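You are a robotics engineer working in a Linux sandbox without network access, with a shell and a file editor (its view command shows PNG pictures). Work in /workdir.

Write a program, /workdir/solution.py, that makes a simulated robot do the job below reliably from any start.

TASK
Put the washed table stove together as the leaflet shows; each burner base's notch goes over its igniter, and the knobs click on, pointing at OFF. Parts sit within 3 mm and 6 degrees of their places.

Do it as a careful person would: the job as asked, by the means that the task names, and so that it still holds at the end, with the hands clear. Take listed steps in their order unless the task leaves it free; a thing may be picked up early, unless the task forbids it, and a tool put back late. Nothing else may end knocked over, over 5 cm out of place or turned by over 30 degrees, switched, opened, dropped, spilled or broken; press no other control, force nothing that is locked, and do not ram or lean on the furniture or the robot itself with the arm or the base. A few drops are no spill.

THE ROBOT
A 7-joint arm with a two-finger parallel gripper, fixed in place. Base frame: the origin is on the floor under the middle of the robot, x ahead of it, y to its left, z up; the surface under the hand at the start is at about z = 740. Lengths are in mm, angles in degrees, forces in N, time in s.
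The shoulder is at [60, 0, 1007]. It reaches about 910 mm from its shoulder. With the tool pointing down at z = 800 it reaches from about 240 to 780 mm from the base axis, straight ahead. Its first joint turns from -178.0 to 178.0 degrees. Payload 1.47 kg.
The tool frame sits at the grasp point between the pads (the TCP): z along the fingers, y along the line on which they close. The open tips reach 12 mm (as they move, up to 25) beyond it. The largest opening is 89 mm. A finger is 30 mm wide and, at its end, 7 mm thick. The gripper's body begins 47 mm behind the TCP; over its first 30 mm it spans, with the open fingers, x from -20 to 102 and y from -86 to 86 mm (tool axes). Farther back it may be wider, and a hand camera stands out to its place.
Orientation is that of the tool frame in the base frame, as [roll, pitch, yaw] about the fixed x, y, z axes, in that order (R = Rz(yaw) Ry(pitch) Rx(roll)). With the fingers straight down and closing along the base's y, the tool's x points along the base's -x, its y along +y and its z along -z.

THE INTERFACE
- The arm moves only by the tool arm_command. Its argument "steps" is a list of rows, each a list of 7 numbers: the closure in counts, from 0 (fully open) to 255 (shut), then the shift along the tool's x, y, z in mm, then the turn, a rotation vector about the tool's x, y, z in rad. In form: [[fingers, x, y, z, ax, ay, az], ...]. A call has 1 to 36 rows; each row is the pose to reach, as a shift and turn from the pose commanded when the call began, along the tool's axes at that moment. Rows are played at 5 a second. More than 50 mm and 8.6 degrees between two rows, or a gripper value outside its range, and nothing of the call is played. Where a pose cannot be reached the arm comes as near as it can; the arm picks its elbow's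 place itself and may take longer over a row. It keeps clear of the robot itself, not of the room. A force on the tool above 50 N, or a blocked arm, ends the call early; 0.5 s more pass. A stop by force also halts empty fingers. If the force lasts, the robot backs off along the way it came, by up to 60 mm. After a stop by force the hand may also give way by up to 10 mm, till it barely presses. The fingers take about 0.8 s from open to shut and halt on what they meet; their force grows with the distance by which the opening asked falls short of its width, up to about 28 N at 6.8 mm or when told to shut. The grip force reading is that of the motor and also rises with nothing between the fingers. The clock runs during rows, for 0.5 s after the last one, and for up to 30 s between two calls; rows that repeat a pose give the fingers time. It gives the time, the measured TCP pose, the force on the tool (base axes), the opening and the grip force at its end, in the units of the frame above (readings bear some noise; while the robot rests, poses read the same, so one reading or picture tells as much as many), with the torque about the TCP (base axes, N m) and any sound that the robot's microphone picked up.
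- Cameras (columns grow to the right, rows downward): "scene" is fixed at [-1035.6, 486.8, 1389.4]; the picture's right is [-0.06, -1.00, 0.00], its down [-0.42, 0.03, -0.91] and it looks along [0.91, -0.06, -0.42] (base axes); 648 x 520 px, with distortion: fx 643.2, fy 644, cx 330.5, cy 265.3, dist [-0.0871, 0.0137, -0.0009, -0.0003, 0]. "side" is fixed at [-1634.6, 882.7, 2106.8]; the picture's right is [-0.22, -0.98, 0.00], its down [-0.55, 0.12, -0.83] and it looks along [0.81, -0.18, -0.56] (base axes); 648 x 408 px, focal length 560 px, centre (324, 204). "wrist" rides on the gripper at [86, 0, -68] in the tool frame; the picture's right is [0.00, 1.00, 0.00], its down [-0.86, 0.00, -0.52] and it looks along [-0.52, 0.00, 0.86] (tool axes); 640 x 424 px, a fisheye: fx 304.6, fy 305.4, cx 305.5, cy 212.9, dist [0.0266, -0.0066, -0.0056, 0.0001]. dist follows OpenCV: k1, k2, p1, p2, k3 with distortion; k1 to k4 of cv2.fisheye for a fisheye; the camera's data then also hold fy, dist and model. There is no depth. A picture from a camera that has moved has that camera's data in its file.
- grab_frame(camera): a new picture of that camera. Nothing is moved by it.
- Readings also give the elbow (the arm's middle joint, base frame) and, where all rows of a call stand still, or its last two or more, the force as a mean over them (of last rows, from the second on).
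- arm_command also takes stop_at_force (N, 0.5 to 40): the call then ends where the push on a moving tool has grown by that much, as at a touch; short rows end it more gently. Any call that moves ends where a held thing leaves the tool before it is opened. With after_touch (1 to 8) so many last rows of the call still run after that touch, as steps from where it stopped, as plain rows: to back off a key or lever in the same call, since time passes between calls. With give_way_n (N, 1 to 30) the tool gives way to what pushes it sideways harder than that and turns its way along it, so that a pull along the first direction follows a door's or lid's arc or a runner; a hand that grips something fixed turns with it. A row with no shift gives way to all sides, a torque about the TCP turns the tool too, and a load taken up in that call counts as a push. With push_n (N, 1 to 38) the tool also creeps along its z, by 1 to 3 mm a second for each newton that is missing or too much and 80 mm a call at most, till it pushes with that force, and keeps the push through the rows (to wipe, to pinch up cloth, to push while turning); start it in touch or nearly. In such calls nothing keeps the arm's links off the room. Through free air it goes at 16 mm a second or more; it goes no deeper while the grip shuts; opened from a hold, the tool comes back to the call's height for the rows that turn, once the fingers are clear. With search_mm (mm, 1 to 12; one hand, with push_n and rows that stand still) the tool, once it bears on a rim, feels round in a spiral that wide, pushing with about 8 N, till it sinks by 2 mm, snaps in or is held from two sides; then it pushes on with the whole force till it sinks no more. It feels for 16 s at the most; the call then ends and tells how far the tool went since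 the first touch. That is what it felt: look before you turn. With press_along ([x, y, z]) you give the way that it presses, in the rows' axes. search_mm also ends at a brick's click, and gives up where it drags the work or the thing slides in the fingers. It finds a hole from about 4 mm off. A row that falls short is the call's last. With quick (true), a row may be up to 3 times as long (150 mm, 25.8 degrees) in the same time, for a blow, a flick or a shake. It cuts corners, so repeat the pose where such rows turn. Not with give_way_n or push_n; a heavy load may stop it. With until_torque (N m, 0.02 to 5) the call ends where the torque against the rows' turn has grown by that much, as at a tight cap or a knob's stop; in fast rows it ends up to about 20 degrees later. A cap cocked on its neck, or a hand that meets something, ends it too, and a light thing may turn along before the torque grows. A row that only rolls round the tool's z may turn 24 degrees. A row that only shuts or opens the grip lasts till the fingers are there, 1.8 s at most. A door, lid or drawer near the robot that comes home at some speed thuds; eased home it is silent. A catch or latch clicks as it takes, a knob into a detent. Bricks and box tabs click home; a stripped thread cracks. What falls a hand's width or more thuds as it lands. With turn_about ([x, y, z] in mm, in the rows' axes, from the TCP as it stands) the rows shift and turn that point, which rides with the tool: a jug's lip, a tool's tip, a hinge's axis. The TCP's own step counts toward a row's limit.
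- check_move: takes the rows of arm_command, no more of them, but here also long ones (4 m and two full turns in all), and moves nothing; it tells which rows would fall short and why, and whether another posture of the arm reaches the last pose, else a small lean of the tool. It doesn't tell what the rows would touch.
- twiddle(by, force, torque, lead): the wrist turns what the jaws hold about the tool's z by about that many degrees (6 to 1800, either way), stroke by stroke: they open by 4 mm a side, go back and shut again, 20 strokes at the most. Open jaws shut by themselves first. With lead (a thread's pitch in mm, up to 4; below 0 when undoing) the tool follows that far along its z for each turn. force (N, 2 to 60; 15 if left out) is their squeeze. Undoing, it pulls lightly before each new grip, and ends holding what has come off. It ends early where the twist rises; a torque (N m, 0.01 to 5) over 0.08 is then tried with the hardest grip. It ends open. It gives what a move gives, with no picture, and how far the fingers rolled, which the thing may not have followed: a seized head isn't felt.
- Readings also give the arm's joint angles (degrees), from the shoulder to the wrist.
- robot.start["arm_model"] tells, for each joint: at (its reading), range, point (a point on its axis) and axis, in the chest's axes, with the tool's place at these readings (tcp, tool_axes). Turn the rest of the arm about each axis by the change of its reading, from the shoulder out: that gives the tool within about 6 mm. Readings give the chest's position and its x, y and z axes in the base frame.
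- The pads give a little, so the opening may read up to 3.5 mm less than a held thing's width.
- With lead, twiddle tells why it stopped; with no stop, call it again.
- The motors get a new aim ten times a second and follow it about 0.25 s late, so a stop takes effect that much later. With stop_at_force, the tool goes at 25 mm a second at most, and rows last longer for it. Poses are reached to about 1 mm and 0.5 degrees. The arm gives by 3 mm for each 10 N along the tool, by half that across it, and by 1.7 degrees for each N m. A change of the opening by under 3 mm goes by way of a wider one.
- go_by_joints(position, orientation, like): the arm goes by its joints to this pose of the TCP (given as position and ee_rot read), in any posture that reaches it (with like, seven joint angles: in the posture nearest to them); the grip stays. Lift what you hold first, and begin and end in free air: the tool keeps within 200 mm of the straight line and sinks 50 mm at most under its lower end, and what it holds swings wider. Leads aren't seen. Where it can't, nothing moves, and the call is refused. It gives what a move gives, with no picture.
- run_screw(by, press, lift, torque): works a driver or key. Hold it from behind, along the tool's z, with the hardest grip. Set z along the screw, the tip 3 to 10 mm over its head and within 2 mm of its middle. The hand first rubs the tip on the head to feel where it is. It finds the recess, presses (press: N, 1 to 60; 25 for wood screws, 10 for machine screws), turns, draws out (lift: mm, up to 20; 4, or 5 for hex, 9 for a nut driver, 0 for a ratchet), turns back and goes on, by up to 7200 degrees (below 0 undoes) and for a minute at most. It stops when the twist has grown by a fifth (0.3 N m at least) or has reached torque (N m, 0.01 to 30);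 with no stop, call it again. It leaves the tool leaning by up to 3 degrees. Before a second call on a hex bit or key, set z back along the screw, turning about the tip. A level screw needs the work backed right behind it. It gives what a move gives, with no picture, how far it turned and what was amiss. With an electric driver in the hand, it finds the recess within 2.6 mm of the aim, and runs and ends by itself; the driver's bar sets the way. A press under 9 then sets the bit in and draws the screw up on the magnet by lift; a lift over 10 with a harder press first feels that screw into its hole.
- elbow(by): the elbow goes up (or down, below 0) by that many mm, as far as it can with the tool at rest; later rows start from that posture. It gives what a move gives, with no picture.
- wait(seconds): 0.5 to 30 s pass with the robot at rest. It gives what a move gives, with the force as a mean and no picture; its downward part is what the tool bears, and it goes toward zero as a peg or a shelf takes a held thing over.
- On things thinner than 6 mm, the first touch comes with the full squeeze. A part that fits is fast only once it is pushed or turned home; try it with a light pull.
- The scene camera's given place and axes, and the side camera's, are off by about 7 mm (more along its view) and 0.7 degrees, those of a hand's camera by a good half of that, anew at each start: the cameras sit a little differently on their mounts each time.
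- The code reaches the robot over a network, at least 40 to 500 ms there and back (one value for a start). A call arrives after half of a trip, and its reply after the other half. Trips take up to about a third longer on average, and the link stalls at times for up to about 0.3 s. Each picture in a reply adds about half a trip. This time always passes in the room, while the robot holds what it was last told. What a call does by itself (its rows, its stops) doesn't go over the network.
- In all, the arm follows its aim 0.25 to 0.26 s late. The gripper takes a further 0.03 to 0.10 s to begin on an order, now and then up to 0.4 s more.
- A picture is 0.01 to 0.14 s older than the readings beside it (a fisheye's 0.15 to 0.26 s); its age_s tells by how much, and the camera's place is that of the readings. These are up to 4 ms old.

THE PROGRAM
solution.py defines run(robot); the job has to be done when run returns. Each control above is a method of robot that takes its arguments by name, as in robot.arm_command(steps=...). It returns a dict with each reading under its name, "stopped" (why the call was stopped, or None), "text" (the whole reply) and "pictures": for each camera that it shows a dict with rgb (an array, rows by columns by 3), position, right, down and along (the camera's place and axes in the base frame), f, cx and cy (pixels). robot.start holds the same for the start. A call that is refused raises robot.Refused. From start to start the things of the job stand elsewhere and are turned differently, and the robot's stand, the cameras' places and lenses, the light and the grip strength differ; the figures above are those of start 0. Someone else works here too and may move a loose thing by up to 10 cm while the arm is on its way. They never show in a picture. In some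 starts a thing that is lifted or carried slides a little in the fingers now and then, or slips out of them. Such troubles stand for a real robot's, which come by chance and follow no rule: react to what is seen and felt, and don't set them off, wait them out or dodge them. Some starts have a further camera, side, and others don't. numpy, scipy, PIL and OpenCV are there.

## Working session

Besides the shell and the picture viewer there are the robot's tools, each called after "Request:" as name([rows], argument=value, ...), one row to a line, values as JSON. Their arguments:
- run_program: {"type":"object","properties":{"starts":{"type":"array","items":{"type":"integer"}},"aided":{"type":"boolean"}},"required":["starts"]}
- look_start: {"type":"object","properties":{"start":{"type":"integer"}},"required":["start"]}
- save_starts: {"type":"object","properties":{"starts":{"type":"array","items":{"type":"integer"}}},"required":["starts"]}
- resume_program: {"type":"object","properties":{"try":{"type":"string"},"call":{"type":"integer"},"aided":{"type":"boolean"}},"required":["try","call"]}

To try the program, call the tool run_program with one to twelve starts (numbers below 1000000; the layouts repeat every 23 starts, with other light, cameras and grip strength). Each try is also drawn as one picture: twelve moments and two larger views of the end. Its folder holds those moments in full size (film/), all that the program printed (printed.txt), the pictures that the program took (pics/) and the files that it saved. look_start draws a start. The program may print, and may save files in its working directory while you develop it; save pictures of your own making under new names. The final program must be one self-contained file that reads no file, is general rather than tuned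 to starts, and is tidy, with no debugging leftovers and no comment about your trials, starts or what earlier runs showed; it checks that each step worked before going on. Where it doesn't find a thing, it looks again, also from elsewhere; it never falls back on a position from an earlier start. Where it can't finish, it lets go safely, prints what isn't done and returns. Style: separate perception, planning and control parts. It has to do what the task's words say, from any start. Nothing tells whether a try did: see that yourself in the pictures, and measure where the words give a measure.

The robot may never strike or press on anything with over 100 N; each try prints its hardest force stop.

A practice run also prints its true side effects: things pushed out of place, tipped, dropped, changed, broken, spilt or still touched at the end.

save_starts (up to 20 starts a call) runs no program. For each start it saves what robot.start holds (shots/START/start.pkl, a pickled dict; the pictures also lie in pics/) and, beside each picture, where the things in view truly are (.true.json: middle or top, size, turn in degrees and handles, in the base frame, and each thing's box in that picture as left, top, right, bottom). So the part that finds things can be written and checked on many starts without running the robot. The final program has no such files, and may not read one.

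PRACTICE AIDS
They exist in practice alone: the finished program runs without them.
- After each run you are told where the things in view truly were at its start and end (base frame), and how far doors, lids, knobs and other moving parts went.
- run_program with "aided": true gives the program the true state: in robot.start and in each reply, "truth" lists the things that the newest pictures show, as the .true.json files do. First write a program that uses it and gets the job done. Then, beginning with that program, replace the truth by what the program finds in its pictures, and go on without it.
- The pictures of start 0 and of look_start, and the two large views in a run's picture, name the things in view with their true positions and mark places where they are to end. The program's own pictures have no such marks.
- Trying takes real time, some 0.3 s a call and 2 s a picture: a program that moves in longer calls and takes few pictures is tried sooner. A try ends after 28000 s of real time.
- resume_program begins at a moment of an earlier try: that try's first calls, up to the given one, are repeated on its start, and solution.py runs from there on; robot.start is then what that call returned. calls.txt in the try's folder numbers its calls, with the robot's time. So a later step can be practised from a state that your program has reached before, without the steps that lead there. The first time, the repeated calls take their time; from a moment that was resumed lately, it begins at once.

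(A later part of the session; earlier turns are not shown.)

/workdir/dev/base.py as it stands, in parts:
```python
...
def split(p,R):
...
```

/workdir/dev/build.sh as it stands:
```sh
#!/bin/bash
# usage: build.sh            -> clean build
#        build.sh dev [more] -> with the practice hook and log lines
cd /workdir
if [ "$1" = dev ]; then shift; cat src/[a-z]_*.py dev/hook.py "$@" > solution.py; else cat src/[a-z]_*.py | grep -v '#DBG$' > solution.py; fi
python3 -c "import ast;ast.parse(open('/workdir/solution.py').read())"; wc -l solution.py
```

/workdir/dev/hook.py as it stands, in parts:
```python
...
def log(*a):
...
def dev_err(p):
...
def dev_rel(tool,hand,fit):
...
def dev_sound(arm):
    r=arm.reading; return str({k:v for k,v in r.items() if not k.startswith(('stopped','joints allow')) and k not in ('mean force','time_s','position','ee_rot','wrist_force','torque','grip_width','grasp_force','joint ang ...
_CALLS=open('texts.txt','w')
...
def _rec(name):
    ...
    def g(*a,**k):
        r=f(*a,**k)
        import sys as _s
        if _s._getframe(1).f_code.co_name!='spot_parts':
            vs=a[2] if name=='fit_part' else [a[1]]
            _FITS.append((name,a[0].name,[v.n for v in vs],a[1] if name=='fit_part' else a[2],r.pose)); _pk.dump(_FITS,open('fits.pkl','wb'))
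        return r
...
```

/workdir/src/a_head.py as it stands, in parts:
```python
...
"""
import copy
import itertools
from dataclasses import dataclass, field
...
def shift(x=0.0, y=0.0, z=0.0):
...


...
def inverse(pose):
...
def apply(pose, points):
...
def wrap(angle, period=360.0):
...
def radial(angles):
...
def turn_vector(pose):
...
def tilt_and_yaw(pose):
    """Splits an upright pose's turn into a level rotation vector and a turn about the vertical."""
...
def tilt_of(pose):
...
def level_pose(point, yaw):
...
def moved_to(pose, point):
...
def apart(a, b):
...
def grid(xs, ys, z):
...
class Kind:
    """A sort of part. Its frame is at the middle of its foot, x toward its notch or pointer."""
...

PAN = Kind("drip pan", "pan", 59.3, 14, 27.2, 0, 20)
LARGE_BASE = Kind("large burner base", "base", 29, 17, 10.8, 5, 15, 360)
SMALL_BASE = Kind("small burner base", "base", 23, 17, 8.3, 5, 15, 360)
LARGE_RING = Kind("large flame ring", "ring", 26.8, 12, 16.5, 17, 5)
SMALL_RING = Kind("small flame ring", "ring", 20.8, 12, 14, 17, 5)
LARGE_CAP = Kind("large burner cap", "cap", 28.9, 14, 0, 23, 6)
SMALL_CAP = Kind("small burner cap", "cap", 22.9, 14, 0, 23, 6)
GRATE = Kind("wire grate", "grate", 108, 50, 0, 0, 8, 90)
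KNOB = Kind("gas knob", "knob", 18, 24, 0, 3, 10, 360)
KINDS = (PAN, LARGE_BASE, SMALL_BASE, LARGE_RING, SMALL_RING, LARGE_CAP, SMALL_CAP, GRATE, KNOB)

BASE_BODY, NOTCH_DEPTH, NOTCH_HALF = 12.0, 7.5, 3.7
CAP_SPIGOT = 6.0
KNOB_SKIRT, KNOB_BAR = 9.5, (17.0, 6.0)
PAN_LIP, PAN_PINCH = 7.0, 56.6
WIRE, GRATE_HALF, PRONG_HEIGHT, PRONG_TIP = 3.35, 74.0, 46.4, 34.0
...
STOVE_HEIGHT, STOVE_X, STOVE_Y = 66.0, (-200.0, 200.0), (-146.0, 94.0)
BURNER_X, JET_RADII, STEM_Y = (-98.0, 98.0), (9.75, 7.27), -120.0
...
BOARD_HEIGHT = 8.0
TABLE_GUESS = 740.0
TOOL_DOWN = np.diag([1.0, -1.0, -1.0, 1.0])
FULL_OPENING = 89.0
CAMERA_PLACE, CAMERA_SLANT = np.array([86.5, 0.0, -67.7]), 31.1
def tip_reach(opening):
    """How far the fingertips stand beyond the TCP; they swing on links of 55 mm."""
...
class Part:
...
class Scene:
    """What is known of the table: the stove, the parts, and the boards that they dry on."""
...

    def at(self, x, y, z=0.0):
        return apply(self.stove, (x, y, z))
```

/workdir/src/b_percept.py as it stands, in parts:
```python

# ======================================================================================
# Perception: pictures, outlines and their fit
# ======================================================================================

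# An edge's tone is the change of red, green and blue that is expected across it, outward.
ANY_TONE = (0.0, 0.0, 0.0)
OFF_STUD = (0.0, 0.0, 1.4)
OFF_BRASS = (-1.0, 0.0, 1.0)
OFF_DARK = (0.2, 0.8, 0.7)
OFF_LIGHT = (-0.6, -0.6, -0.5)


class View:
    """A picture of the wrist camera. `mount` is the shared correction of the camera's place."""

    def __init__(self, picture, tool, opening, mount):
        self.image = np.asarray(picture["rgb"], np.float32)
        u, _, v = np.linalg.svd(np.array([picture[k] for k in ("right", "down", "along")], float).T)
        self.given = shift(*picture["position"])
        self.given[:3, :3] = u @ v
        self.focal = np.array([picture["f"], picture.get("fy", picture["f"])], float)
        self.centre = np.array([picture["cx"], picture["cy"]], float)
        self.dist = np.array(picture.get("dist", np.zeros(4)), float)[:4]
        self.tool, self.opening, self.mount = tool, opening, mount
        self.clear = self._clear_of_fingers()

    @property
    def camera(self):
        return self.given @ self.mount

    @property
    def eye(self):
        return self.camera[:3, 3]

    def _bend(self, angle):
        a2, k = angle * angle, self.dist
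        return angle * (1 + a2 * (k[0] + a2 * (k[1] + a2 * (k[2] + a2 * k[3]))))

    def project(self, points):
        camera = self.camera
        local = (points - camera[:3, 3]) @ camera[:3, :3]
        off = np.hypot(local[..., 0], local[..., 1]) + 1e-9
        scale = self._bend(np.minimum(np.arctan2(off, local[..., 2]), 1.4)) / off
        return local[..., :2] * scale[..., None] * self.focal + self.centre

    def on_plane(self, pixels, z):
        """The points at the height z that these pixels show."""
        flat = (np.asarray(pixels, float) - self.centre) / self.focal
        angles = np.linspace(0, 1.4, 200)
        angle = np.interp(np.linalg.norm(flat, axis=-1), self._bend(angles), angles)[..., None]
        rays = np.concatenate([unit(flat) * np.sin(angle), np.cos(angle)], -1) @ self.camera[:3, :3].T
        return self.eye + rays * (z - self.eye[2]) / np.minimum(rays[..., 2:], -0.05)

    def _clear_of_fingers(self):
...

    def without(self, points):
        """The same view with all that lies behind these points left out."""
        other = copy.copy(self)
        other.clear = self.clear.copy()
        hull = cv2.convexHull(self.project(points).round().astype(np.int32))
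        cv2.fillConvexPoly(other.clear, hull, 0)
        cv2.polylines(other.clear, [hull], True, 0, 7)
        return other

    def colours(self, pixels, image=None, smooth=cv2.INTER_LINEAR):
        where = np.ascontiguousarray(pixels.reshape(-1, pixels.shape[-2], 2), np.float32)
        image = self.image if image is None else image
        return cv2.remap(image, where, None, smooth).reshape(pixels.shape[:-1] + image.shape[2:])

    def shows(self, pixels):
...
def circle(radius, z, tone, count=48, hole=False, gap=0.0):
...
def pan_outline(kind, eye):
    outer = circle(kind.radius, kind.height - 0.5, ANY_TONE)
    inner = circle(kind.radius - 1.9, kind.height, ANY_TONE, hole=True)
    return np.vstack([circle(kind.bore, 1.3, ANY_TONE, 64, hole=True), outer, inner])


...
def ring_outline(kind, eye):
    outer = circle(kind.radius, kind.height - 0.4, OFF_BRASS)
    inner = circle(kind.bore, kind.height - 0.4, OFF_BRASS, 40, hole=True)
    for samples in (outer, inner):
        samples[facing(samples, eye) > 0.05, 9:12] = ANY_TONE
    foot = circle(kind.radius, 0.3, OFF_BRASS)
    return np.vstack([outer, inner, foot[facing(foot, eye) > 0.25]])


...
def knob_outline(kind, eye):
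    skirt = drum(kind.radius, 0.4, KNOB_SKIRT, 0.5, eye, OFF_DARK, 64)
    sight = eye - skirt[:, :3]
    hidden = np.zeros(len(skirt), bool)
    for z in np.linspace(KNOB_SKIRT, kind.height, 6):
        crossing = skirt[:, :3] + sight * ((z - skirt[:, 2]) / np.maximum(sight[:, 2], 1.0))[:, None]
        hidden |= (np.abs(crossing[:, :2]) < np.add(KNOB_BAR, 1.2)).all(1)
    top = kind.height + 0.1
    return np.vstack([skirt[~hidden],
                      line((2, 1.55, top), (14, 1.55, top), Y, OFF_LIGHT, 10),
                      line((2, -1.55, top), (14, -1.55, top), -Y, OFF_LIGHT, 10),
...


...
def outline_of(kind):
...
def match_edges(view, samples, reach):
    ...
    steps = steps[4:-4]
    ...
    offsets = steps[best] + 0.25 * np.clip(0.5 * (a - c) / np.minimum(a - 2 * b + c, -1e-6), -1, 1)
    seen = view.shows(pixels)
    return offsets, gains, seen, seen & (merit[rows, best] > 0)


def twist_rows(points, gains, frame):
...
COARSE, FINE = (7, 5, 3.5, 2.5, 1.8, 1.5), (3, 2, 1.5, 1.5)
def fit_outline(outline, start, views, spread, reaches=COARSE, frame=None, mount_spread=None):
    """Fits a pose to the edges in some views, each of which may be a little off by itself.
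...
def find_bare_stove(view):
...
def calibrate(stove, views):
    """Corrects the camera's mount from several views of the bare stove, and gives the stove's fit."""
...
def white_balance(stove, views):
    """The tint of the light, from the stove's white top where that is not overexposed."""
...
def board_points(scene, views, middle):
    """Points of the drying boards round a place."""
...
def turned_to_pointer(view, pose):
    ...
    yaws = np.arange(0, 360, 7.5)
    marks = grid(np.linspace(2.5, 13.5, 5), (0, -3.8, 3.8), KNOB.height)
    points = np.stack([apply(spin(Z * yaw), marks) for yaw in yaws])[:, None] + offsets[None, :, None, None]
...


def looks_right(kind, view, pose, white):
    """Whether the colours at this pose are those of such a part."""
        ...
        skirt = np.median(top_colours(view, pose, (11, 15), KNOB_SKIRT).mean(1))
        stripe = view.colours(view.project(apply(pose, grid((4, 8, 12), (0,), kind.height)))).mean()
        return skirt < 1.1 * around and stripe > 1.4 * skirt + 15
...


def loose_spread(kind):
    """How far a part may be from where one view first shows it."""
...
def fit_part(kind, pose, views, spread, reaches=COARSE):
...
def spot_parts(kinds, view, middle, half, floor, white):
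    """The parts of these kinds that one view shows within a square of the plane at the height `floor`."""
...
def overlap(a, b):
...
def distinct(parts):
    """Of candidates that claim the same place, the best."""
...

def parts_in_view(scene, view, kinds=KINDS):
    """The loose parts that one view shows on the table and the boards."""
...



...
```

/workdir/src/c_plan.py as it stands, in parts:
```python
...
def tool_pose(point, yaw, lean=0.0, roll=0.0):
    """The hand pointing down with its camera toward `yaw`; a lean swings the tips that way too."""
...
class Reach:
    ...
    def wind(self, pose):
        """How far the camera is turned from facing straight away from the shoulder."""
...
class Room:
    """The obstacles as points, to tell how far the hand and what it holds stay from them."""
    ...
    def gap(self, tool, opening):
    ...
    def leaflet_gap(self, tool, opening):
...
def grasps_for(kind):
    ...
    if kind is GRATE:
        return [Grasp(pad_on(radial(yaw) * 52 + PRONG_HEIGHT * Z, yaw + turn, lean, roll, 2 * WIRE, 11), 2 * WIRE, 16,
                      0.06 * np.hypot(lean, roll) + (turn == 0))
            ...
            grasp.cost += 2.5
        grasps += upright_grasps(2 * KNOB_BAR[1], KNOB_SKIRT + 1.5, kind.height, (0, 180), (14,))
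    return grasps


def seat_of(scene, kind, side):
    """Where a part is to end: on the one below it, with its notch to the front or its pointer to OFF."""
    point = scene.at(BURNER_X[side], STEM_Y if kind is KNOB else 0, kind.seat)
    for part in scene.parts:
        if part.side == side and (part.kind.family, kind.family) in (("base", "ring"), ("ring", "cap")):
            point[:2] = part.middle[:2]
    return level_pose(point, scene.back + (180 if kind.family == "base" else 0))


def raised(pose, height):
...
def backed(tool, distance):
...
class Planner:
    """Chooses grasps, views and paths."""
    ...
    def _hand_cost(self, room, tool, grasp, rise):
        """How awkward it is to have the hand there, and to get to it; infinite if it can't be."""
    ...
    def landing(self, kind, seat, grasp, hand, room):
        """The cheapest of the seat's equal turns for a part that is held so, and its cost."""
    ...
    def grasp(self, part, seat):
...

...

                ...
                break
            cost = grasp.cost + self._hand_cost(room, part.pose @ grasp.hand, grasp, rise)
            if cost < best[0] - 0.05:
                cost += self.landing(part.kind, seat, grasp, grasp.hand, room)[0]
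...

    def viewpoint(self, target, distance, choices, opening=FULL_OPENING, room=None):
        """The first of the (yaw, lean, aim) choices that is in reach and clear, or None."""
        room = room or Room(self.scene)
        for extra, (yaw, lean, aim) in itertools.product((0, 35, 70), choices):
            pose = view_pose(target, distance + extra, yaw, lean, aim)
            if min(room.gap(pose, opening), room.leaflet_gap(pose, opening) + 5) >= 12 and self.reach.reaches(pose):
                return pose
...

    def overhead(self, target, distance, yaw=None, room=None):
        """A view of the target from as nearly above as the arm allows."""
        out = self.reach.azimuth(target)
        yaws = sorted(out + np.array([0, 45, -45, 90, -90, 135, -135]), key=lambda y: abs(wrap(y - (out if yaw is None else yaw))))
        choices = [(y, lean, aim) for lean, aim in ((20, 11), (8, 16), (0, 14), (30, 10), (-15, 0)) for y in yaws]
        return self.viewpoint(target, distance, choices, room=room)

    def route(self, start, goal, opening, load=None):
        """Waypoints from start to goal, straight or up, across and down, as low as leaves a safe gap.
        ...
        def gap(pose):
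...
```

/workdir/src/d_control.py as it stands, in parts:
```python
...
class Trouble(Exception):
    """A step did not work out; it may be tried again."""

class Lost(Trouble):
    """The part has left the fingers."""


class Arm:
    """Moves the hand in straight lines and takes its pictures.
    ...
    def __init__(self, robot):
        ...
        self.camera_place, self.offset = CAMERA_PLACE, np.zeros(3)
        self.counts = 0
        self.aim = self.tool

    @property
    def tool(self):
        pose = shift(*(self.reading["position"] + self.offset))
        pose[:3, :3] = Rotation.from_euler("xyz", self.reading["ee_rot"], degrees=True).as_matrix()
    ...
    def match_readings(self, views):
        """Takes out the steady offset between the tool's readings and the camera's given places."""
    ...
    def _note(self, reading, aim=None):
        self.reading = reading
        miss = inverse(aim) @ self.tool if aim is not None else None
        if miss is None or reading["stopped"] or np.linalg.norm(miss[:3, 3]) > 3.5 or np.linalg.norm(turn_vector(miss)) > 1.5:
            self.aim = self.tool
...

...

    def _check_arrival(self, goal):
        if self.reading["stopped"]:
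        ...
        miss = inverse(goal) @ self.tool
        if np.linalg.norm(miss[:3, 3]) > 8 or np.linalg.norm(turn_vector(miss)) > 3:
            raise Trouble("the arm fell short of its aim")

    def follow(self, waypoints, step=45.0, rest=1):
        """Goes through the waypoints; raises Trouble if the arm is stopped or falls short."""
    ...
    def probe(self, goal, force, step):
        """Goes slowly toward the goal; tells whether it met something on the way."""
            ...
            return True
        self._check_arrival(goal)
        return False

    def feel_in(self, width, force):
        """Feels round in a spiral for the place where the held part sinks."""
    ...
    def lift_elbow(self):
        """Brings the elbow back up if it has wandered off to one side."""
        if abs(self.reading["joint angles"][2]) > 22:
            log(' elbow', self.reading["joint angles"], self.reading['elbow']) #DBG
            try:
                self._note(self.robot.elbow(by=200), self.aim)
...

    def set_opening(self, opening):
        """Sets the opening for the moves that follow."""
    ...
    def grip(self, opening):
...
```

View /workdir/pics/show.png

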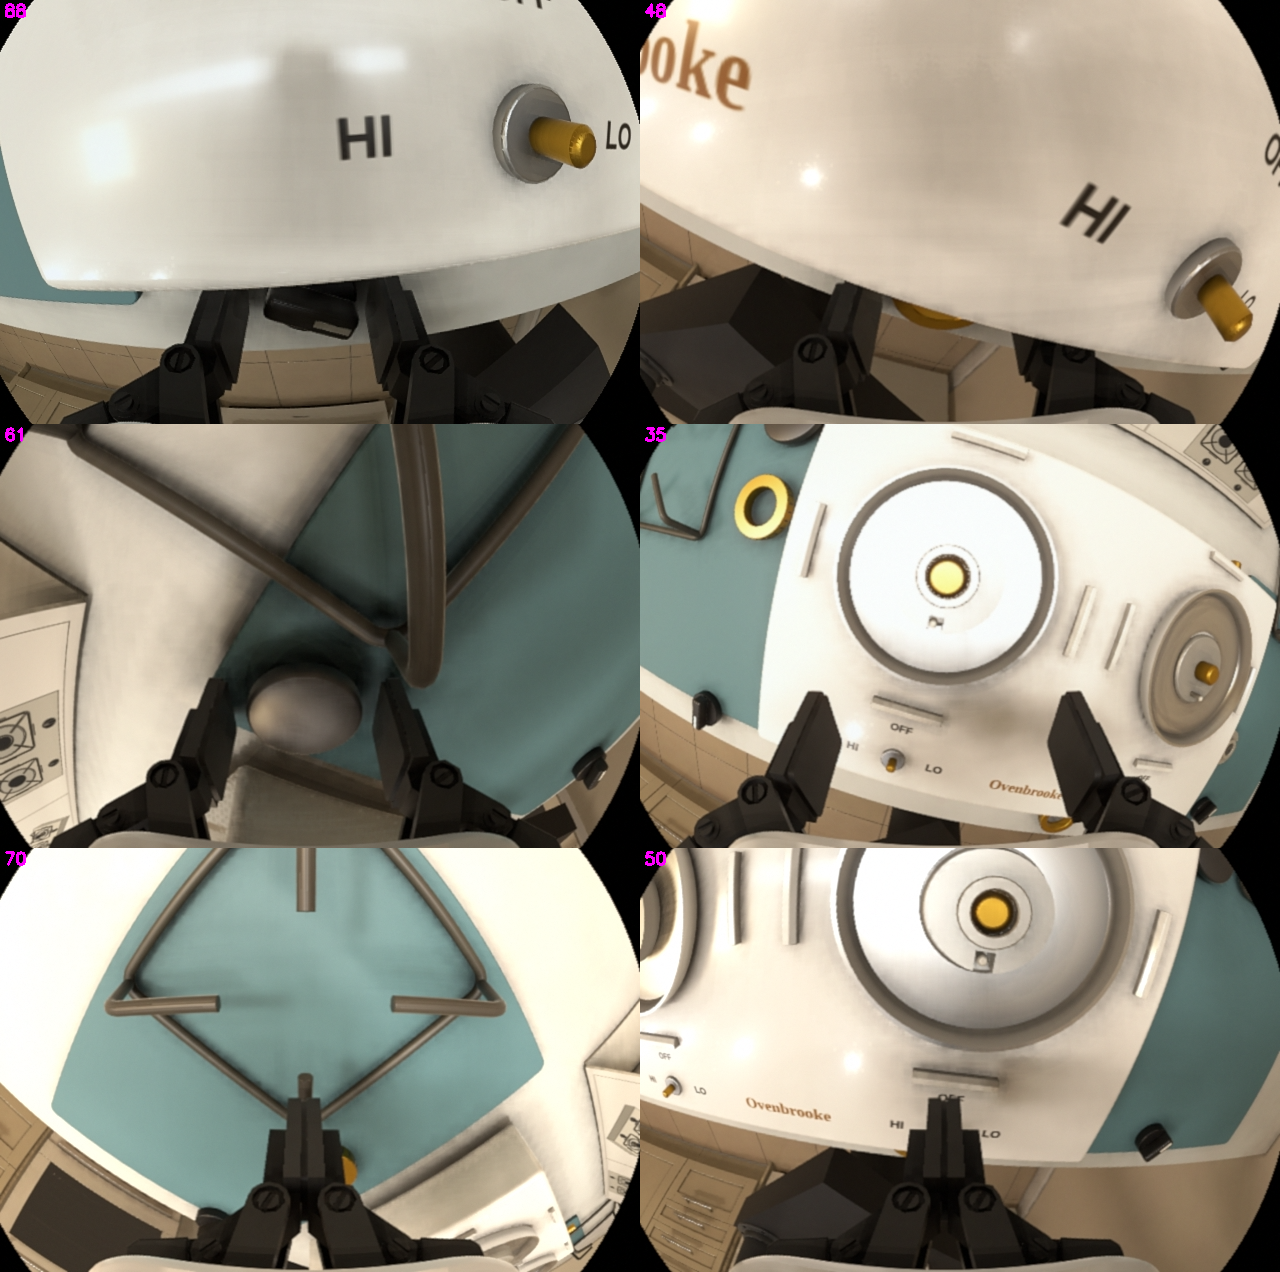

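```bash
cd /workdir && python3 - <<'EOF'
p='src/a_head.py'; s=open(p).read()
s=s.replace('PAN = Kind("drip pan", "pan", 59.3, 14, 27.2, 0, 20)','PAN = Kind("drip pan", "pan", 59.5, 14, 27.2, 0, 20)')
s=s.replace('"base", 29, 17, 10.8,','"base", 29.1, 17, 11,').replace('"base", 23, 17, 8.3,','"base", 23.1, 17, 8.5,')
s=s.replace("BASE_BODY, NOTCH_DEPTH, NOTCH_HALF = 12.0, 7.5, 3.7","BASE_BODY, NOTCH_DEPTH, NOTCH_HALF = 12.2, 8.0, 3.7")
s=s.replace("KNOB_SKIRT, KNOB_BAR = 9.5, (17.0, 6.0)","KNOB_SKIRT, KNOB_BAR, KNOB_STRIPE = 10.0, (17.0, 6.0), 25.0")
s=s.replace('''    def at(self, x, y, z=0.0):
        return apply(self.stove, (x, y, z))
''','''    @property
    def loose(self):
        return [part for part in self.parts if part.side is None]

    def at(self, x, y, z=0.0):
        return apply(self.stove, (x, y, z))

    def over_stove(self, points, margin=0.0):
        x, y, _ = np.moveaxis(apply(inverse(self.stove), points), -1, 0)
        return (np.abs(x) < STOVE_X[1] + margin) & (y > STOVE_Y[0] - margin) & (y < STOVE_Y[1] + margin)

    def hides(self, points, eye):
        """Which of the points the stove's body hides from an eye above it."""
        share = (self.top - points[..., 2:]) / np.maximum(eye[2] - points[..., 2:], 1.0)
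        return (points[..., 2] < self.top - 20) & self.over_stove(points + share * (eye - points), 1.0)

    def placed(self, kind, side):
        return next((part for part in self.parts if part.kind is kind and part.side == side), None)
''')
open(p,'w').write(s)

p='src/b_percept.py'; s=open(p).read()
s=s.replace("        self.clear = self._clear_of_fingers()\n","        self.clear = self._clear_of_fingers()\n        self.scene = None\n")
old=s[s.index("    def without(self, points):"):s.index("    def colours(self")]
s=s.replace(old,'')
s=s.replace("    seen = view.shows(pixels)\n","    seen = view.shows(pixels)\n    if view.scene:\n        seen &= ~view.scene.hides(points, view.eye)\n")
s=s.replace('''    outer = circle(kind.radius, kind.height - 0.5, ANY_TONE)
    inner = circle(kind.radius - 1.9, kind.height, ANY_TONE, hole=True)
    return np.vstack([circle(kind.bore, 1.3, ANY_TONE, 64, hole=True), outer, inner])''','''    outer = circle(kind.radius, kind.height, ANY_TONE)
    inner = circle(kind.radius - 2.2, kind.height + 0.2, ANY_TONE, hole=True)
    return np.vstack([circle(kind.bore, 2.1, ANY_TONE, 64, hole=True), outer, inner])''')
s=s.replace("foot = circle(kind.radius, 0.3, OFF_BRASS)","foot = circle(kind.radius, 0.7, OFF_BRASS)")
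s=s.replace("    top = kind.height + 0.1\n","    top = KNOB_STRIPE\n")
s=s.replace("(0, -3.8, 3.8), KNOB.height)","(0, -3.8, 3.8), KNOB_STRIPE)").replace("grid((4, 8, 12), (0,), kind.height)","grid((4, 8, 12), (0,), KNOB_STRIPE)")
s=s[:s.index("def parts_in_view(")]+'''def parts_on_table(scene, view, middle=None, half=None, kinds=KINDS):
    """The loose parts that one view shows on the table and the boards."""
    if middle is None:
        middle, half = view.eye, min(1.05 * (view.eye[2] - scene.table), 340)
    parts = []
    for part in spot_parts(kinds, view, middle, half, scene.table + 5, scene.white):
        x, y, z = apply(inverse(scene.stove), part.pose[:3, 3])
        on_leaflet = abs(x) < 190 and y > 205
        if y > -260 and abs(z + STOVE_HEIGHT - 5) < 25 and not on_leaflet and not scene.over_stove(part.middle):
            parts.append(part)
    return distinct(parts)


def parts_on_stove(scene, view, kind):
    """The parts of one kind that lie on the stove without having been put in place."""
    parts = []
    for floor in (3, 14, 26) if kind.radius < 40 else (5,):
        parts += spot_parts([kind], view, scene.at(0, -26), 215, scene.top + floor, scene.white)
    fixed = [part for part in scene.parts if part.side is not None and part.kind.family == kind.family]
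    return distinct([part for part in parts if scene.over_stove(part.middle) and -4 < part.pose[2, 3] - scene.top < 45
                     and not any(apart(part.pose, other.pose) < 12 for other in fixed)])


# ======================================================================================
# Perception: a part from close by
# ======================================================================================


def refit(part, view, white):
    """The part as one close view shows it near where it was, or None."""
    near = spot_parts([part.kind], view, part.middle, part.kind.radius + 45, part.pose[2, 3], white)
    fit = fit_part(part.kind, part.pose, [view], loose_spread(part.kind))
    if fit.seen > 0.55 and fit.support > 0.6 and looks_right(part.kind, view, fit.pose, white):
        near.append(Part(part.kind, fit.pose, fit.support))
    near = [other for other in near if apart(other.pose, part.pose) < 25]
    return max(near, key=lambda other: other.support, default=None)


def fit_resting(scene, part, views):
    """Fits a part to some views, flat on the table, a board or the stove unless they show otherwise."""
    kind = part.kind
    free = fit_part(kind, part.pose, views, loose_spread(kind), (12,) + COARSE)
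    floor = min((scene.table, scene.table + BOARD_HEIGHT, scene.top), key=lambda z: abs(z - free.pose[2, 3]))
    start = level_pose((*apply(free.pose, Z * 0.7 * kind.height)[:2], floor), tilt_and_yaw(free.pose)[1])
    flat = fit_part(kind, start, views, (2, 2, 0.05, 0.05, 0.05, 3 if kind.period else 0.01), FINE)
    return flat if abs(free.pose[2, 3] - floor) < 2.5 and flat.support > free.support - 0.08 else free


def fit_held(kind, view, hand, spread, reaches=FINE, drop=0.0):
    """Fits the part between the pads; `spread` is in the tool's axes, about the pads."""
    pads = view.tool @ shift(z=tip_reach(view.opening) - 5)
    return fit_outline(outline_of(kind), shift(z=-drop) @ view.tool @ inverse(hand), [view], spread, reaches, pads)


def hand_after_closing(kind, view, hand):
    """The tool's pose in the part's frame once the pads have closed on it and pushed it between them."""
    fit = fit_held(kind, view, hand, (1, 1.5, 0.3, 0.7, 0.7, 2 if kind.period else 1), (5,) + FINE)
    log(' closed', dev_rel(view.tool, hand, fit)) #DBG
    return inverse(fit.pose) @ view.tool if fit.support > 0.55 and fit.seen > 0.4 else hand


def hand_after_carrying(kind, view, hand):
    """The tool's pose in the part's frame, which may have slid down or swung; None if it is not seen."""
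    swing = 4 if kind.radius > 40 else 1.5
    spread = (0.6, 0.6, 2, 3 if kind is GRATE else 1, swing, 1.5)
    best = -np.inf, None
    for drop, reaches in [(0, FINE)] + [(drop, (4,) + FINE) for drop in (2.5, 5, 7.5, 10)] + [(0, (14, 10) + COARSE)]:
        fit = fit_held(kind, view, hand, np.multiply(spread, 3 if reaches[0] > 4 else 1), reaches, drop)
        merit = fit.support - 0.01 * drop - 0.1 * (reaches[0] > 4)
        best = max(best, (merit, fit), key=lambda pair: pair[0])
        if best[0] > 0.75:
            break
    log(' hover', dev_rel(view.tool, hand, best[1]), view.opening) #DBG
    return inverse(best[1].pose) @ view.tool if best[1].support > 0.5 else None


def is_seated(kind, pose, seat):
    miss = inverse(seat) @ pose
    turned = abs(wrap(tilt_and_yaw(miss)[1], kind.period)) if kind.period else 0
    level = tilt_of(miss) < min(4.5, 120 / kind.radius)
    return level and np.linalg.norm(miss[:2, 3]) < 2.4 and abs(miss[2, 3]) < 1.9 and turned < 5
'''
open(p,'w').write(s)

p='src/a_head.py'; s=open(p).read(); s=s.replace("import copy\n",""); open(p,'w').write(s)

p='src/c_plan.py'; s=open(p).read()
s=s.replace("PRONG_HEIGHT * Z, yaw + turn, lean, roll, 2 * WIRE, 11)","PRONG_HEIGHT * Z, yaw + turn, lean, roll, 2 * WIRE, 20)")
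s=s.replace("KNOB_SKIRT + 1.5, kind.height","KNOB_SKIRT + 1.2, kind.height")
s=s.replace('''            cost = grasp.cost + self._hand_cost(room, part.pose @ grasp.hand, grasp, rise)
''','''            tool = part.pose @ grasp.hand
            cost = grasp.cost + self._hand_cost(room, tool, grasp, rise)
            cost += 1.5 * self.scene.hides(part.pose[:3, 3], apply(tool, CAMERA_PLACE))
''')
s=s.replace('''    def overhead(self, target, distance, yaw=None, room=None):
        """A view of the target from as nearly above as the arm allows."""
        out = self.reach.azimuth(target)
        yaws = sorted(out + np.array([0, 45, -45, 90, -90, 135, -135]), key=lambda y: abs(wrap(y - (out if yaw is None else yaw))))
        choices = [(y, lean, aim) for lean, aim in ((20, 11), (8, 16), (0, 14), (30, 10), (-15, 0)) for y in yaws]
        return self.viewpoint(target, distance, choices, room=room)
''','''    def overhead(self, target, distance, yaw=None, aslant=False):
        """A view of the target from as nearly above as the arm allows, or else from one side."""
        out = self.reach.azimuth(target)
        yaws = sorted(out + np.array([0, 45, -45, 90, -90, 135, -135]), key=lambda y: abs(wrap(y - (out if yaw is None else yaw))))
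        slants = ((0, 3), (10, 0)) if aslant else ((20, 11), (8, 16), (0, 14), (30, 10), (-15, 0))
        return self.viewpoint(target, distance, [(y, lean, aim) for lean, aim in slants for y in yaws])
''')
s=s.replace('''    def viewpoint(self, target, distance, choices, opening=FULL_OPENING, room=None):''','''    def viewpoint(self, target, distance, choices):''')
s=s.replace("        room = room or Room(self.scene)\n","        room = Room(self.scene)\n")
s=s.replace("if min(room.gap(pose, opening), room.leaflet_gap(pose, opening) + 5) >= 12 and","if min(room.gap(pose, FULL_OPENING), room.leaflet_gap(pose, FULL_OPENING) + 5) >= 12 and")
s=s.replace('''def seat_of(scene, kind, side):
    """Where a part is to end: on the one below it, with its notch to the front or its pointer to OFF."""
    point = scene.at(BURNER_X[side], STEM_Y if kind is KNOB else 0, kind.seat)
    for part in scene.parts:
        if part.side == side and (part.kind.family, kind.family) in (("base", "ring"), ("ring", "cap")):
            point[:2] = part.middle[:2]
    return level_pose(point, scene.back + (180 if kind.family == "base" else 0))
''','''def place_of(scene, kind, side):
    """Where a part is to end, with its notch to the igniter in front or its pointer to OFF."""
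    point = scene.at(BURNER_X[side], STEM_Y if kind is KNOB else 0, kind.seat)
    return level_pose(point, scene.back + (180 if kind.family == "base" else 0))


def seat_of(scene, kind, side):
    """That place, shifted onto the middle of the part below if that is what takes it."""
    place = place_of(scene, kind, side)
    for part in scene.parts:
        if part.side == side and (part.kind.family, kind.family) in (("base", "ring"), ("ring", "cap")):
            return moved_to(place, (*part.middle[:2], place[2, 3]))
    return place
''')
open(p,'w').write(s)

p='src/d_control.py'; s=open(p).read()
s=s.replace('''class Lost(Trouble):
    """The part has left the fingers."""


''','')
s=s.replace("        self.counts = 0\n        self.aim = self.tool\n","        self.counts = 0\n        self.aim = self.tool\n        self.snaps = 0\n")
s=s.replace("        self.reading = reading\n        miss =","        self.reading = reading\n        self.snaps += \"snap\" in str(reading.get(\"heard\"))\n        miss =")
s=s.replace('''        if abs(self.reading["joint angles"][2]) > 22:
            log(' elbow', self.reading["joint angles"], self.reading['elbow']) #DBG
''','''        if abs(self.reading["joint angles"][2]) > 40:
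            log(' elbow', self.reading["joint angles"][2]) #DBG
''')
s=s.replace("""            log(' elbow', self.reading["joint angles"], self.reading['elbow']) #DBG\n""","")
s=s.replace('''        self._check_arrival(goal)
        return False
''','''        self._check_arrival(goal, 4 + 0.45 * force)
        return False
''').replace("def _check_arrival(self, goal):","def _check_arrival(self, goal, within=8.0):").replace("np.linalg.norm(miss[:3, 3]) > 8 or","np.linalg.norm(miss[:3, 3]) > within or")
s=s.replace('''        self.aim = self.tool

    def swing_to''','''        self.aim = self.tool
        log(' feel', self.reading['text'].split('chest axes')[1][56:].split('truth')[0].replace('\\n', ' | ')[:260], self.force) #DBG

    def swing_to''')
open(p,'w').write(s)

open('src/e_job.py','w').write('''

# ======================================================================================
# The job
# ======================================================================================

STEPS = [(kind, side) for kinds in ((PAN, PAN), (LARGE_BASE, SMALL_BASE), (LARGE_RING, SMALL_RING),
                                    (LARGE_CAP, SMALL_CAP), (GRATE, GRATE), (KNOB, KNOB))
         for side, kind in enumerate(kinds)]
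SIDES = ("left", "right")


@dataclass(eq=False)
class Hold:
    """A part in the fingers."""
    part: Part
    grasp: Grasp
    hand: np.ndarray    # the tool's pose in the part's frame, as last seen
    width: float        # the opening that was read on gripping it


class Job:
    SEARCH_HEIGHT = TABLE_GUESS + 345
    SURVEY = ((390, -90), (380, 130), (0, -170), (-380, 100), (-390, -90))
    WIDER_SURVEY = ((-300, -170), (-300, 0), (-330, 200), (-520, 120), (-520, -120), (-130, -190), (130, -190),
                    (300, -170), (520, -120), (520, 120), (330, 200), (300, 0), (0, 130))
    ATTEMPTS = 9

    def __init__(self, robot):
        self.arm = Arm(robot)
        self.scene = self.planner = self.hold = None

    # ---- getting about -----------------------------------------------------------------

    def look(self):
        view = self.arm.look()
        view.scene = self.scene
        return view

    def travel(self, goal, opening=None):
        if goal is None:
            raise Trouble("no pose is in reach and clear")
        arm, hold = self.arm, self.hold
        load = (hold.part, inverse(hold.hand)) if hold else None
        waypoints = self.planner.route(arm.aim, goal, max(arm.opening, opening or 0), load)
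        if waypoints is None:
            raise Trouble("no clear way was found")
        if opening:
            arm.set_opening(opening)
        arm.follow(waypoints, rest=2)
        arm.lift_elbow()

    def look_down_on(self, target, distance, yaw=None, aslant=False):
        """A view of the target, or None if there is no place to have it from."""
        pose = self.planner.overhead(target, distance, yaw, aslant)
        if pose is None:
            return None
        self.travel(pose, FULL_OPENING)
        return self.look()

    # ---- the survey --------------------------------------------------------------------

    def find_stove(self):
        """Looks round from high above the table until the stove is seen."""
        arm = self.arm
        first = float(np.clip(arm.reach.azimuth(arm.tool[:3, 3]), -50, 50))
        if arm.tool[2, 3] < self.SEARCH_HEIGHT - 20:
            arm.follow([moved_to(arm.tool, (*arm.tool[:2, 3], self.SEARCH_HEIGHT))])
        for distance, azimuths in ((450, (-50, -25, 0, 25, 50)), (530, (-80, -40, 0, 40, 80))):
            for azimuth in sorted(azimuths, key=lambda a: abs(a - first)):
                point = arm.reach.shoulder + distance * radial(azimuth)
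                arm.swing_to(tool_pose((*point[:2], self.SEARCH_HEIGHT), azimuth, 10))
                stove = find_bare_stove(arm.look())
                if stove is not None:
                    return stove
        raise Trouble("the stove was not found")

    def measure_stove(self):
        """Views the stove from several sides, to place it and to correct the camera's mount."""
        scene, views = self.scene, []
        for x, turn, lean, distance in ((0, 0, 18, 250), (-30, 115, 0, 215), (-20, 60, -22, 205),
                                        (20, -60, -22, 205), (30, -115, 0, 215), (0, -60, 25, 220)):
            choices = [(scene.back + turn + more, lean * less, 8) for less in (1, 0.6, 0) for more in (0, 20, -20)]
            pose = self.planner.viewpoint(scene.at(x, -50), distance, choices)
            if pose is not None:
                self.travel(pose)
                views.append(self.look())
        self.arm.match_readings(views)
        fit = calibrate(scene.stove, views)
        scene.stove, scene.white = fit.pose, white_balance(fit.pose, views)
        log('stove', scene.stove[:3, 3], scene.back, fit.support) #DBG

    def note_parts(self, found, closer=False):
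        """Adds to the loose parts; those that were seen from closer by take the place of older ones."""
        scene = self.scene
        old = [part for part in scene.loose if not (closer and any(overlap(part, other) for other in found))]
        scene.parts = [part for part in scene.parts if part.side is not None] + distinct(old + found)

    def survey(self, spots, distance, wanted=None):
        """Looks down on these spots of the stove's frame, or only until a part of the wanted kind shows."""
        for x, y in spots:
            view = self.look_down_on(self.scene.at(x, y, -STOVE_HEIGHT), distance)
            if view is not None:
                self.note_parts(parts_on_table(self.scene, view))
            if any(part.kind is wanted for part in self.scene.loose):
                return

    def begin(self):
        self.scene = Scene(self.find_stove())
        self.planner = Planner(self.arm.reach, self.scene)
        self.measure_stove()
        self.survey(self.SURVEY, 330)
        log('parts', len(self.scene.parts), [round(p.support, 2) for p in self.scene.parts if p.support < 0.7]) #DBG

    # ---- finding the next part ---------------------------------------------------------

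    def search_round(self, kind, point):
        """Looks for a part that is not where it was, round that place."""
        scene = self.scene
        out = self.arm.reach.azimuth(point)
        for distance, yaw, aslant in ((290, out, False), (270, out + 90, True), (270, out - 90, True)):
            view = self.look_down_on(point, distance, yaw, aslant)
            if view is not None:
                found = parts_on_table(scene, view, point, 150 + kind.radius)
                if scene.over_stove(point, 40):
                    found += parts_on_stove(scene, view, kind)
                self.note_parts(found)
                log(' round', [(p.kind.name, round(p.support, 2), dev_err(p)) for p in found if p.kind is kind]) #DBG
                if any(part.kind is kind and np.linalg.norm((part.middle - point)[:2]) < 160 for part in scene.loose):
                    return

    def search_everywhere(self, kind):
        scene = self.scene
        for x, aslant in itertools.product(BURNER_X, (False, True)):
            view = self.look_down_on(scene.at(x, -30), 230, aslant=aslant)
            found = parts_on_stove(scene, view, kind) if view else []
            if found:
                return self.note_parts(found)
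        self.survey(self.SURVEY + self.WIDER_SURVEY, 280, kind)

    def locate(self, kind, side):
        """The nearest loose part of this kind, and a close view that shows it."""
        scene, seat = self.scene, place_of(self.scene, kind, side)
        searched = 0
        while searched < 5:
            parts = [part for part in scene.loose if part.kind is kind]
            if not parts:
                searched += 2
                self.search_everywhere(kind)
                continue
            part = min(parts, key=lambda part: apart(part.pose, seat) + 1000 * (part.support < 0.65))
            grasp = self.planner.grasp(part, seat)
            yaw = tilt_and_yaw(part.pose @ grasp.hand @ TOOL_DOWN)[1] if grasp else None
            view = self.look_down_on(part.middle, 130 + 0.8 * kind.radius, yaw)
            seen = refit(part, view, scene.white) if view else None
            scene.parts.remove(part)
            if seen:
                log(' first', dev_err(seen), seen.support) #DBG
                others = [other for other in parts_on_table(scene, view, seen.middle, 110 + kind.radius) if not overlap(other, seen)]
                self.note_parts([other for other in others if other.support > 0.6], closer=True)
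                scene.parts = [other for other in scene.parts if other.side is not None or not overlap(other, seen)] + [seen]
                scene.boards = board_points(scene, [view], seen.middle)
                return seen, view
            log(' gone', dev_err(part)) #DBG
            searched += 1
            self.search_round(kind, part.middle)
        raise Trouble("it was not found")

    # ---- taking it ---------------------------------------------------------------------

    def approach(self, part, side, first):
        """Brings the open fingers over the part and gives the grasp, once a second view bears it out."""
        scene, planner = self.scene, self.planner
        part.pose = fit_resting(scene, part, [first]).pose
        views = [first]
        for _ in range(3):
            planned, grasp = part.pose, planner.grasp(part, seat_of(scene, part.kind, side))
            if grasp is None:
                raise Trouble("no grasp is in reach and clear")
            self.travel(backed(planned @ grasp.hand, planner.APPROACH), grasp.opening)
            views.append(self.look())
            fit = fit_resting(scene, part, views)
            log(' second', dev_err(Part(part.kind, fit.pose)), fit.support, fit.seen, 'z', fit.pose[2, 3] - scene.table, 'cost', grasp.cost, grasp.play, 'wind', self.arm.reach.wind(planned @ grasp.hand)) #DBG
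            if fit.support < 0.45:
                raise Trouble("it is no longer where it was")
            part.pose = fit.pose
            change = inverse(planned) @ part.pose
            if np.linalg.norm(change[:3, 3]) < 2.5 and np.linalg.norm(turn_vector(change)) < 4:
                break
        return grasp

    def take(self, part, grasp):
        arm = self.arm
        goal = part.pose @ grasp.hand
        arm.follow([backed(goal, self.planner.APPROACH), backed(goal, 26)], step=12, rest=0)
        if arm.probe(goal, 5, 3.5) and (inverse(goal) @ arm.tool)[2, 3] < -2.5:
            raise Trouble("the fingers met something")
        arm.grip(0)
        log(' shut', arm.opening, (inverse(goal) @ arm.tool)[:3, 3], arm.force) #DBG
        if abs(arm.opening - grasp.width) > 3.2:
            arm.grip(max(grasp.opening, arm.opening + 6))
            raise Trouble("the fingers did not close on it")
        view = self.look()
        self.hold = Hold(part, grasp, hand_after_closing(part.kind, view, inverse(part.pose) @ view.tool), arm.opening)
        arm.follow([raised(arm.aim, part.kind.lead_in + 12)], step=8, rest=0)
        self.check_hold()

    def is_holding(self):
        return self.hold is not None and abs(self.arm.opening - self.hold.width) < 3

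    def check_hold(self):
        if not self.is_holding():
            raise Trouble("it has slipped out")

    def review_hold(self):
        hold = self.hold
        self.check_hold()
        hand = hand_after_carrying(hold.part.kind, self.look(), hold.hand)
        if hand is not None:
            hold.hand = hand
        return hand is not None

    # ---- setting it down ---------------------------------------------------------------

    def height_over(self, seat):
        return (inverse(seat) @ self.arm.tool @ inverse(self.hold.hand))[2, 3]

    def lower_onto(self, seat):
        """Lowers the held part, feeling for the way in if it stops on a rim; tells whether it is home."""
        arm, kind = self.arm, self.hold.part.kind
        goal, snaps = seat @ self.hold.hand, arm.snaps
        arm.follow([raised(goal, kind.lead_in + 4)], step=8, rest=0)
        arm.probe(raised(goal, -3), 4, 1.3)
        self.check_hold()
        log(' down', (inverse(seat) @ arm.tool @ inverse(self.hold.hand))[:3, 3], arm.force, dev_sound(arm)) #DBG
        if self.height_over(seat) > 1.8 or (kind is KNOB and arm.snaps == snaps):
            arm.feel_in(3.5, 18 if kind is KNOB else 9)
            self.check_hold()
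            log(' felt', (inverse(seat) @ arm.tool @ inverse(self.hold.hand))[:3, 3], dev_sound(arm)) #DBG
        if kind is KNOB:
            fast = arm.probe(raised(arm.aim, 4), 3, 0.5); log(' pull', fast, self.height_over(seat), arm.force, dev_sound(arm)) #DBG
            return arm.snaps > snaps
        return self.height_over(seat) < 2.2

    def let_go(self):
        arm, hold = self.arm, self.hold
        hold.part.pose = arm.tool @ inverse(hold.hand)
        arm.grip(hold.grasp.opening)
        self.hold = None
        arm.follow([backed(arm.aim, self.planner.APPROACH)], step=10, rest=2)

    def set_down(self, side):
        """Carries the held part to its seat and leaves it there; tells whether it was felt to be home."""
        arm, scene, hold = self.arm, self.scene, self.hold
        kind = hold.part.kind
        seat = self.planner.landing(kind, seat_of(scene, kind, side), hold.grasp, hold.grasp.hand, Room(scene, hold.part))[1]
        if seat is None:
            raise Trouble("there is no room to set it down")
        hover = kind.lead_in + 15
        self.travel(raised(seat @ hold.hand, hover))
        for again in (True, True, False):
            self.review_hold()
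            home = self.lower_onto(seat)
            if home or not again:
                break
            arm.follow([raised(arm.aim, hover - self.height_over(seat))], step=5, rest=2)
        self.let_go()
        return home

    def inspect(self, part, side, views):
        """Views a part that should be in its place, from more sides if need be; tells whether it is."""
        kind, place = part.kind, place_of(self.scene, part.kind, side)
        spread = (3, 3, 3, 4, 4, 5 if kind.period else 0.01)
        yaw = tilt_and_yaw(self.arm.aim @ TOOL_DOWN)[1]
        good = [view for view in views if fit_part(kind, part.pose, [view], spread).support > 0.55]
        for count, (turn, aslant) in enumerate(((0, False), (60, True), (-60, True))):
            view = self.look_down_on(part.middle, 125 + 0.8 * kind.radius, yaw + turn, aslant)
            if view and fit_part(kind, part.pose, [view], spread).support > 0.55:
                good.append(view)
            if len(good) >= 2:
                fit = fit_part(kind, part.pose, good, spread)
                seated = is_seated(kind, fit.pose, place)
                log(' check', seated, (inverse(place) @ fit.pose)[:3, 3], tilt_of(fit.pose), wrap(tilt_and_yaw(inverse(place) @ fit.pose)[1], kind.period or 1e-3), fit.support, dev_err(Part(kind, fit.pose))) #DBG
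                if seated or count == 2 or (count == 1 and len(good) == 3):
                    part.pose = fit.pose
                    return seated
        return False

    # ---- getting out of trouble --------------------------------------------------------

    def free_hand(self):
        """Sets a held part back where it came from, or notes where it fell, and backs the hand off."""
        arm, scene, hold = self.arm, self.scene, self.hold
        if self.is_holding():
            origin = hold.part.pose @ hold.hand
            try:
                if apart(arm.aim, origin) > 6:
                    arm.follow([raised(arm.aim, 20)], step=8)
                    self.travel(raised(origin, 30))
                arm.probe(raised(origin, -3), 4, 2)
            except Trouble:
                arm.probe(moved_to(arm.aim, (*arm.aim[:2, 3], scene.table + 20)), 4, 3)
            return self.let_go()
        if hold:
            pose = arm.tool @ inverse(hold.hand)
            floor = scene.top if scene.over_stove(pose[:3, 3]) else scene.table + 4
            hold.part.pose = level_pose((*pose[:2, 3], floor), tilt_and_yaw(pose)[1])
            self.hold = None
            log(' lost at', apply(inverse(scene.stove), pose[:3, 3]), 'from', apply(inverse(scene.stove), hold.part.pose[:3, 3])) #DBG
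            arm.grip(hold.grasp.opening)
        if Room(scene).gap(arm.aim, arm.opening) < 20 or arm.aim[2, 3] < scene.top + 20:
            arm.follow([backed(arm.aim, 30)], step=10)

    # ---- the steps ---------------------------------------------------------------------

    def put(self, kind, side):
        for _ in range(self.ATTEMPTS):
            log('==', kind.name, side, self.arm.reading['time_s']) #DBG
            try:
                part, view = self.locate(kind, side)
                self.take(part, self.approach(part, side, view))
                home = self.set_down(side)
                if self.inspect(part, side, [self.look()]) and (home or kind is not KNOB):
                    part.side = side
                    return
                print(f"The {SIDES[side]} {kind.name} is not seated; trying again.")
            except Trouble as trouble:
                print(f"Trouble with the {SIDES[side]} {kind.name}: {trouble}; trying again.")
                log(' TROUBLE', trouble) #DBG
                self.free_hand()
        raise Trouble(f"the {SIDES[side]} {kind.name} could not be put in place")

    def withdraw(self):
        point = self.scene.at(0, -40, 170)
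        self.travel(tool_pose(point, self.arm.reach.azimuth(point) + np.clip(self.arm.reach.wind(self.arm.aim), -90, 90)), FULL_OPENING)


def run(robot):
    job = Job(robot)
    job.begin()
    for kind, side in STEPS:
        job.put(kind, side)
    job.withdraw()
''')
p='dev/hook.py'; s=open(p).read()
s=s.replace("if _s._getframe(1).f_code.co_name!='spot_parts':","if _s._getframe(1).f_code.co_name not in ('spot_parts',):")
s=s.replace("{k:v for k,v in r.items() if not","{k:v for k,v in r.items() if k=='heard' and not")
open(p,'w').write(s)
EOF
sed -i 's/parts_in_view/parts_on_table/' dev/t3.py; dev/build.sh dev
```

```text
1743 solution.py
```

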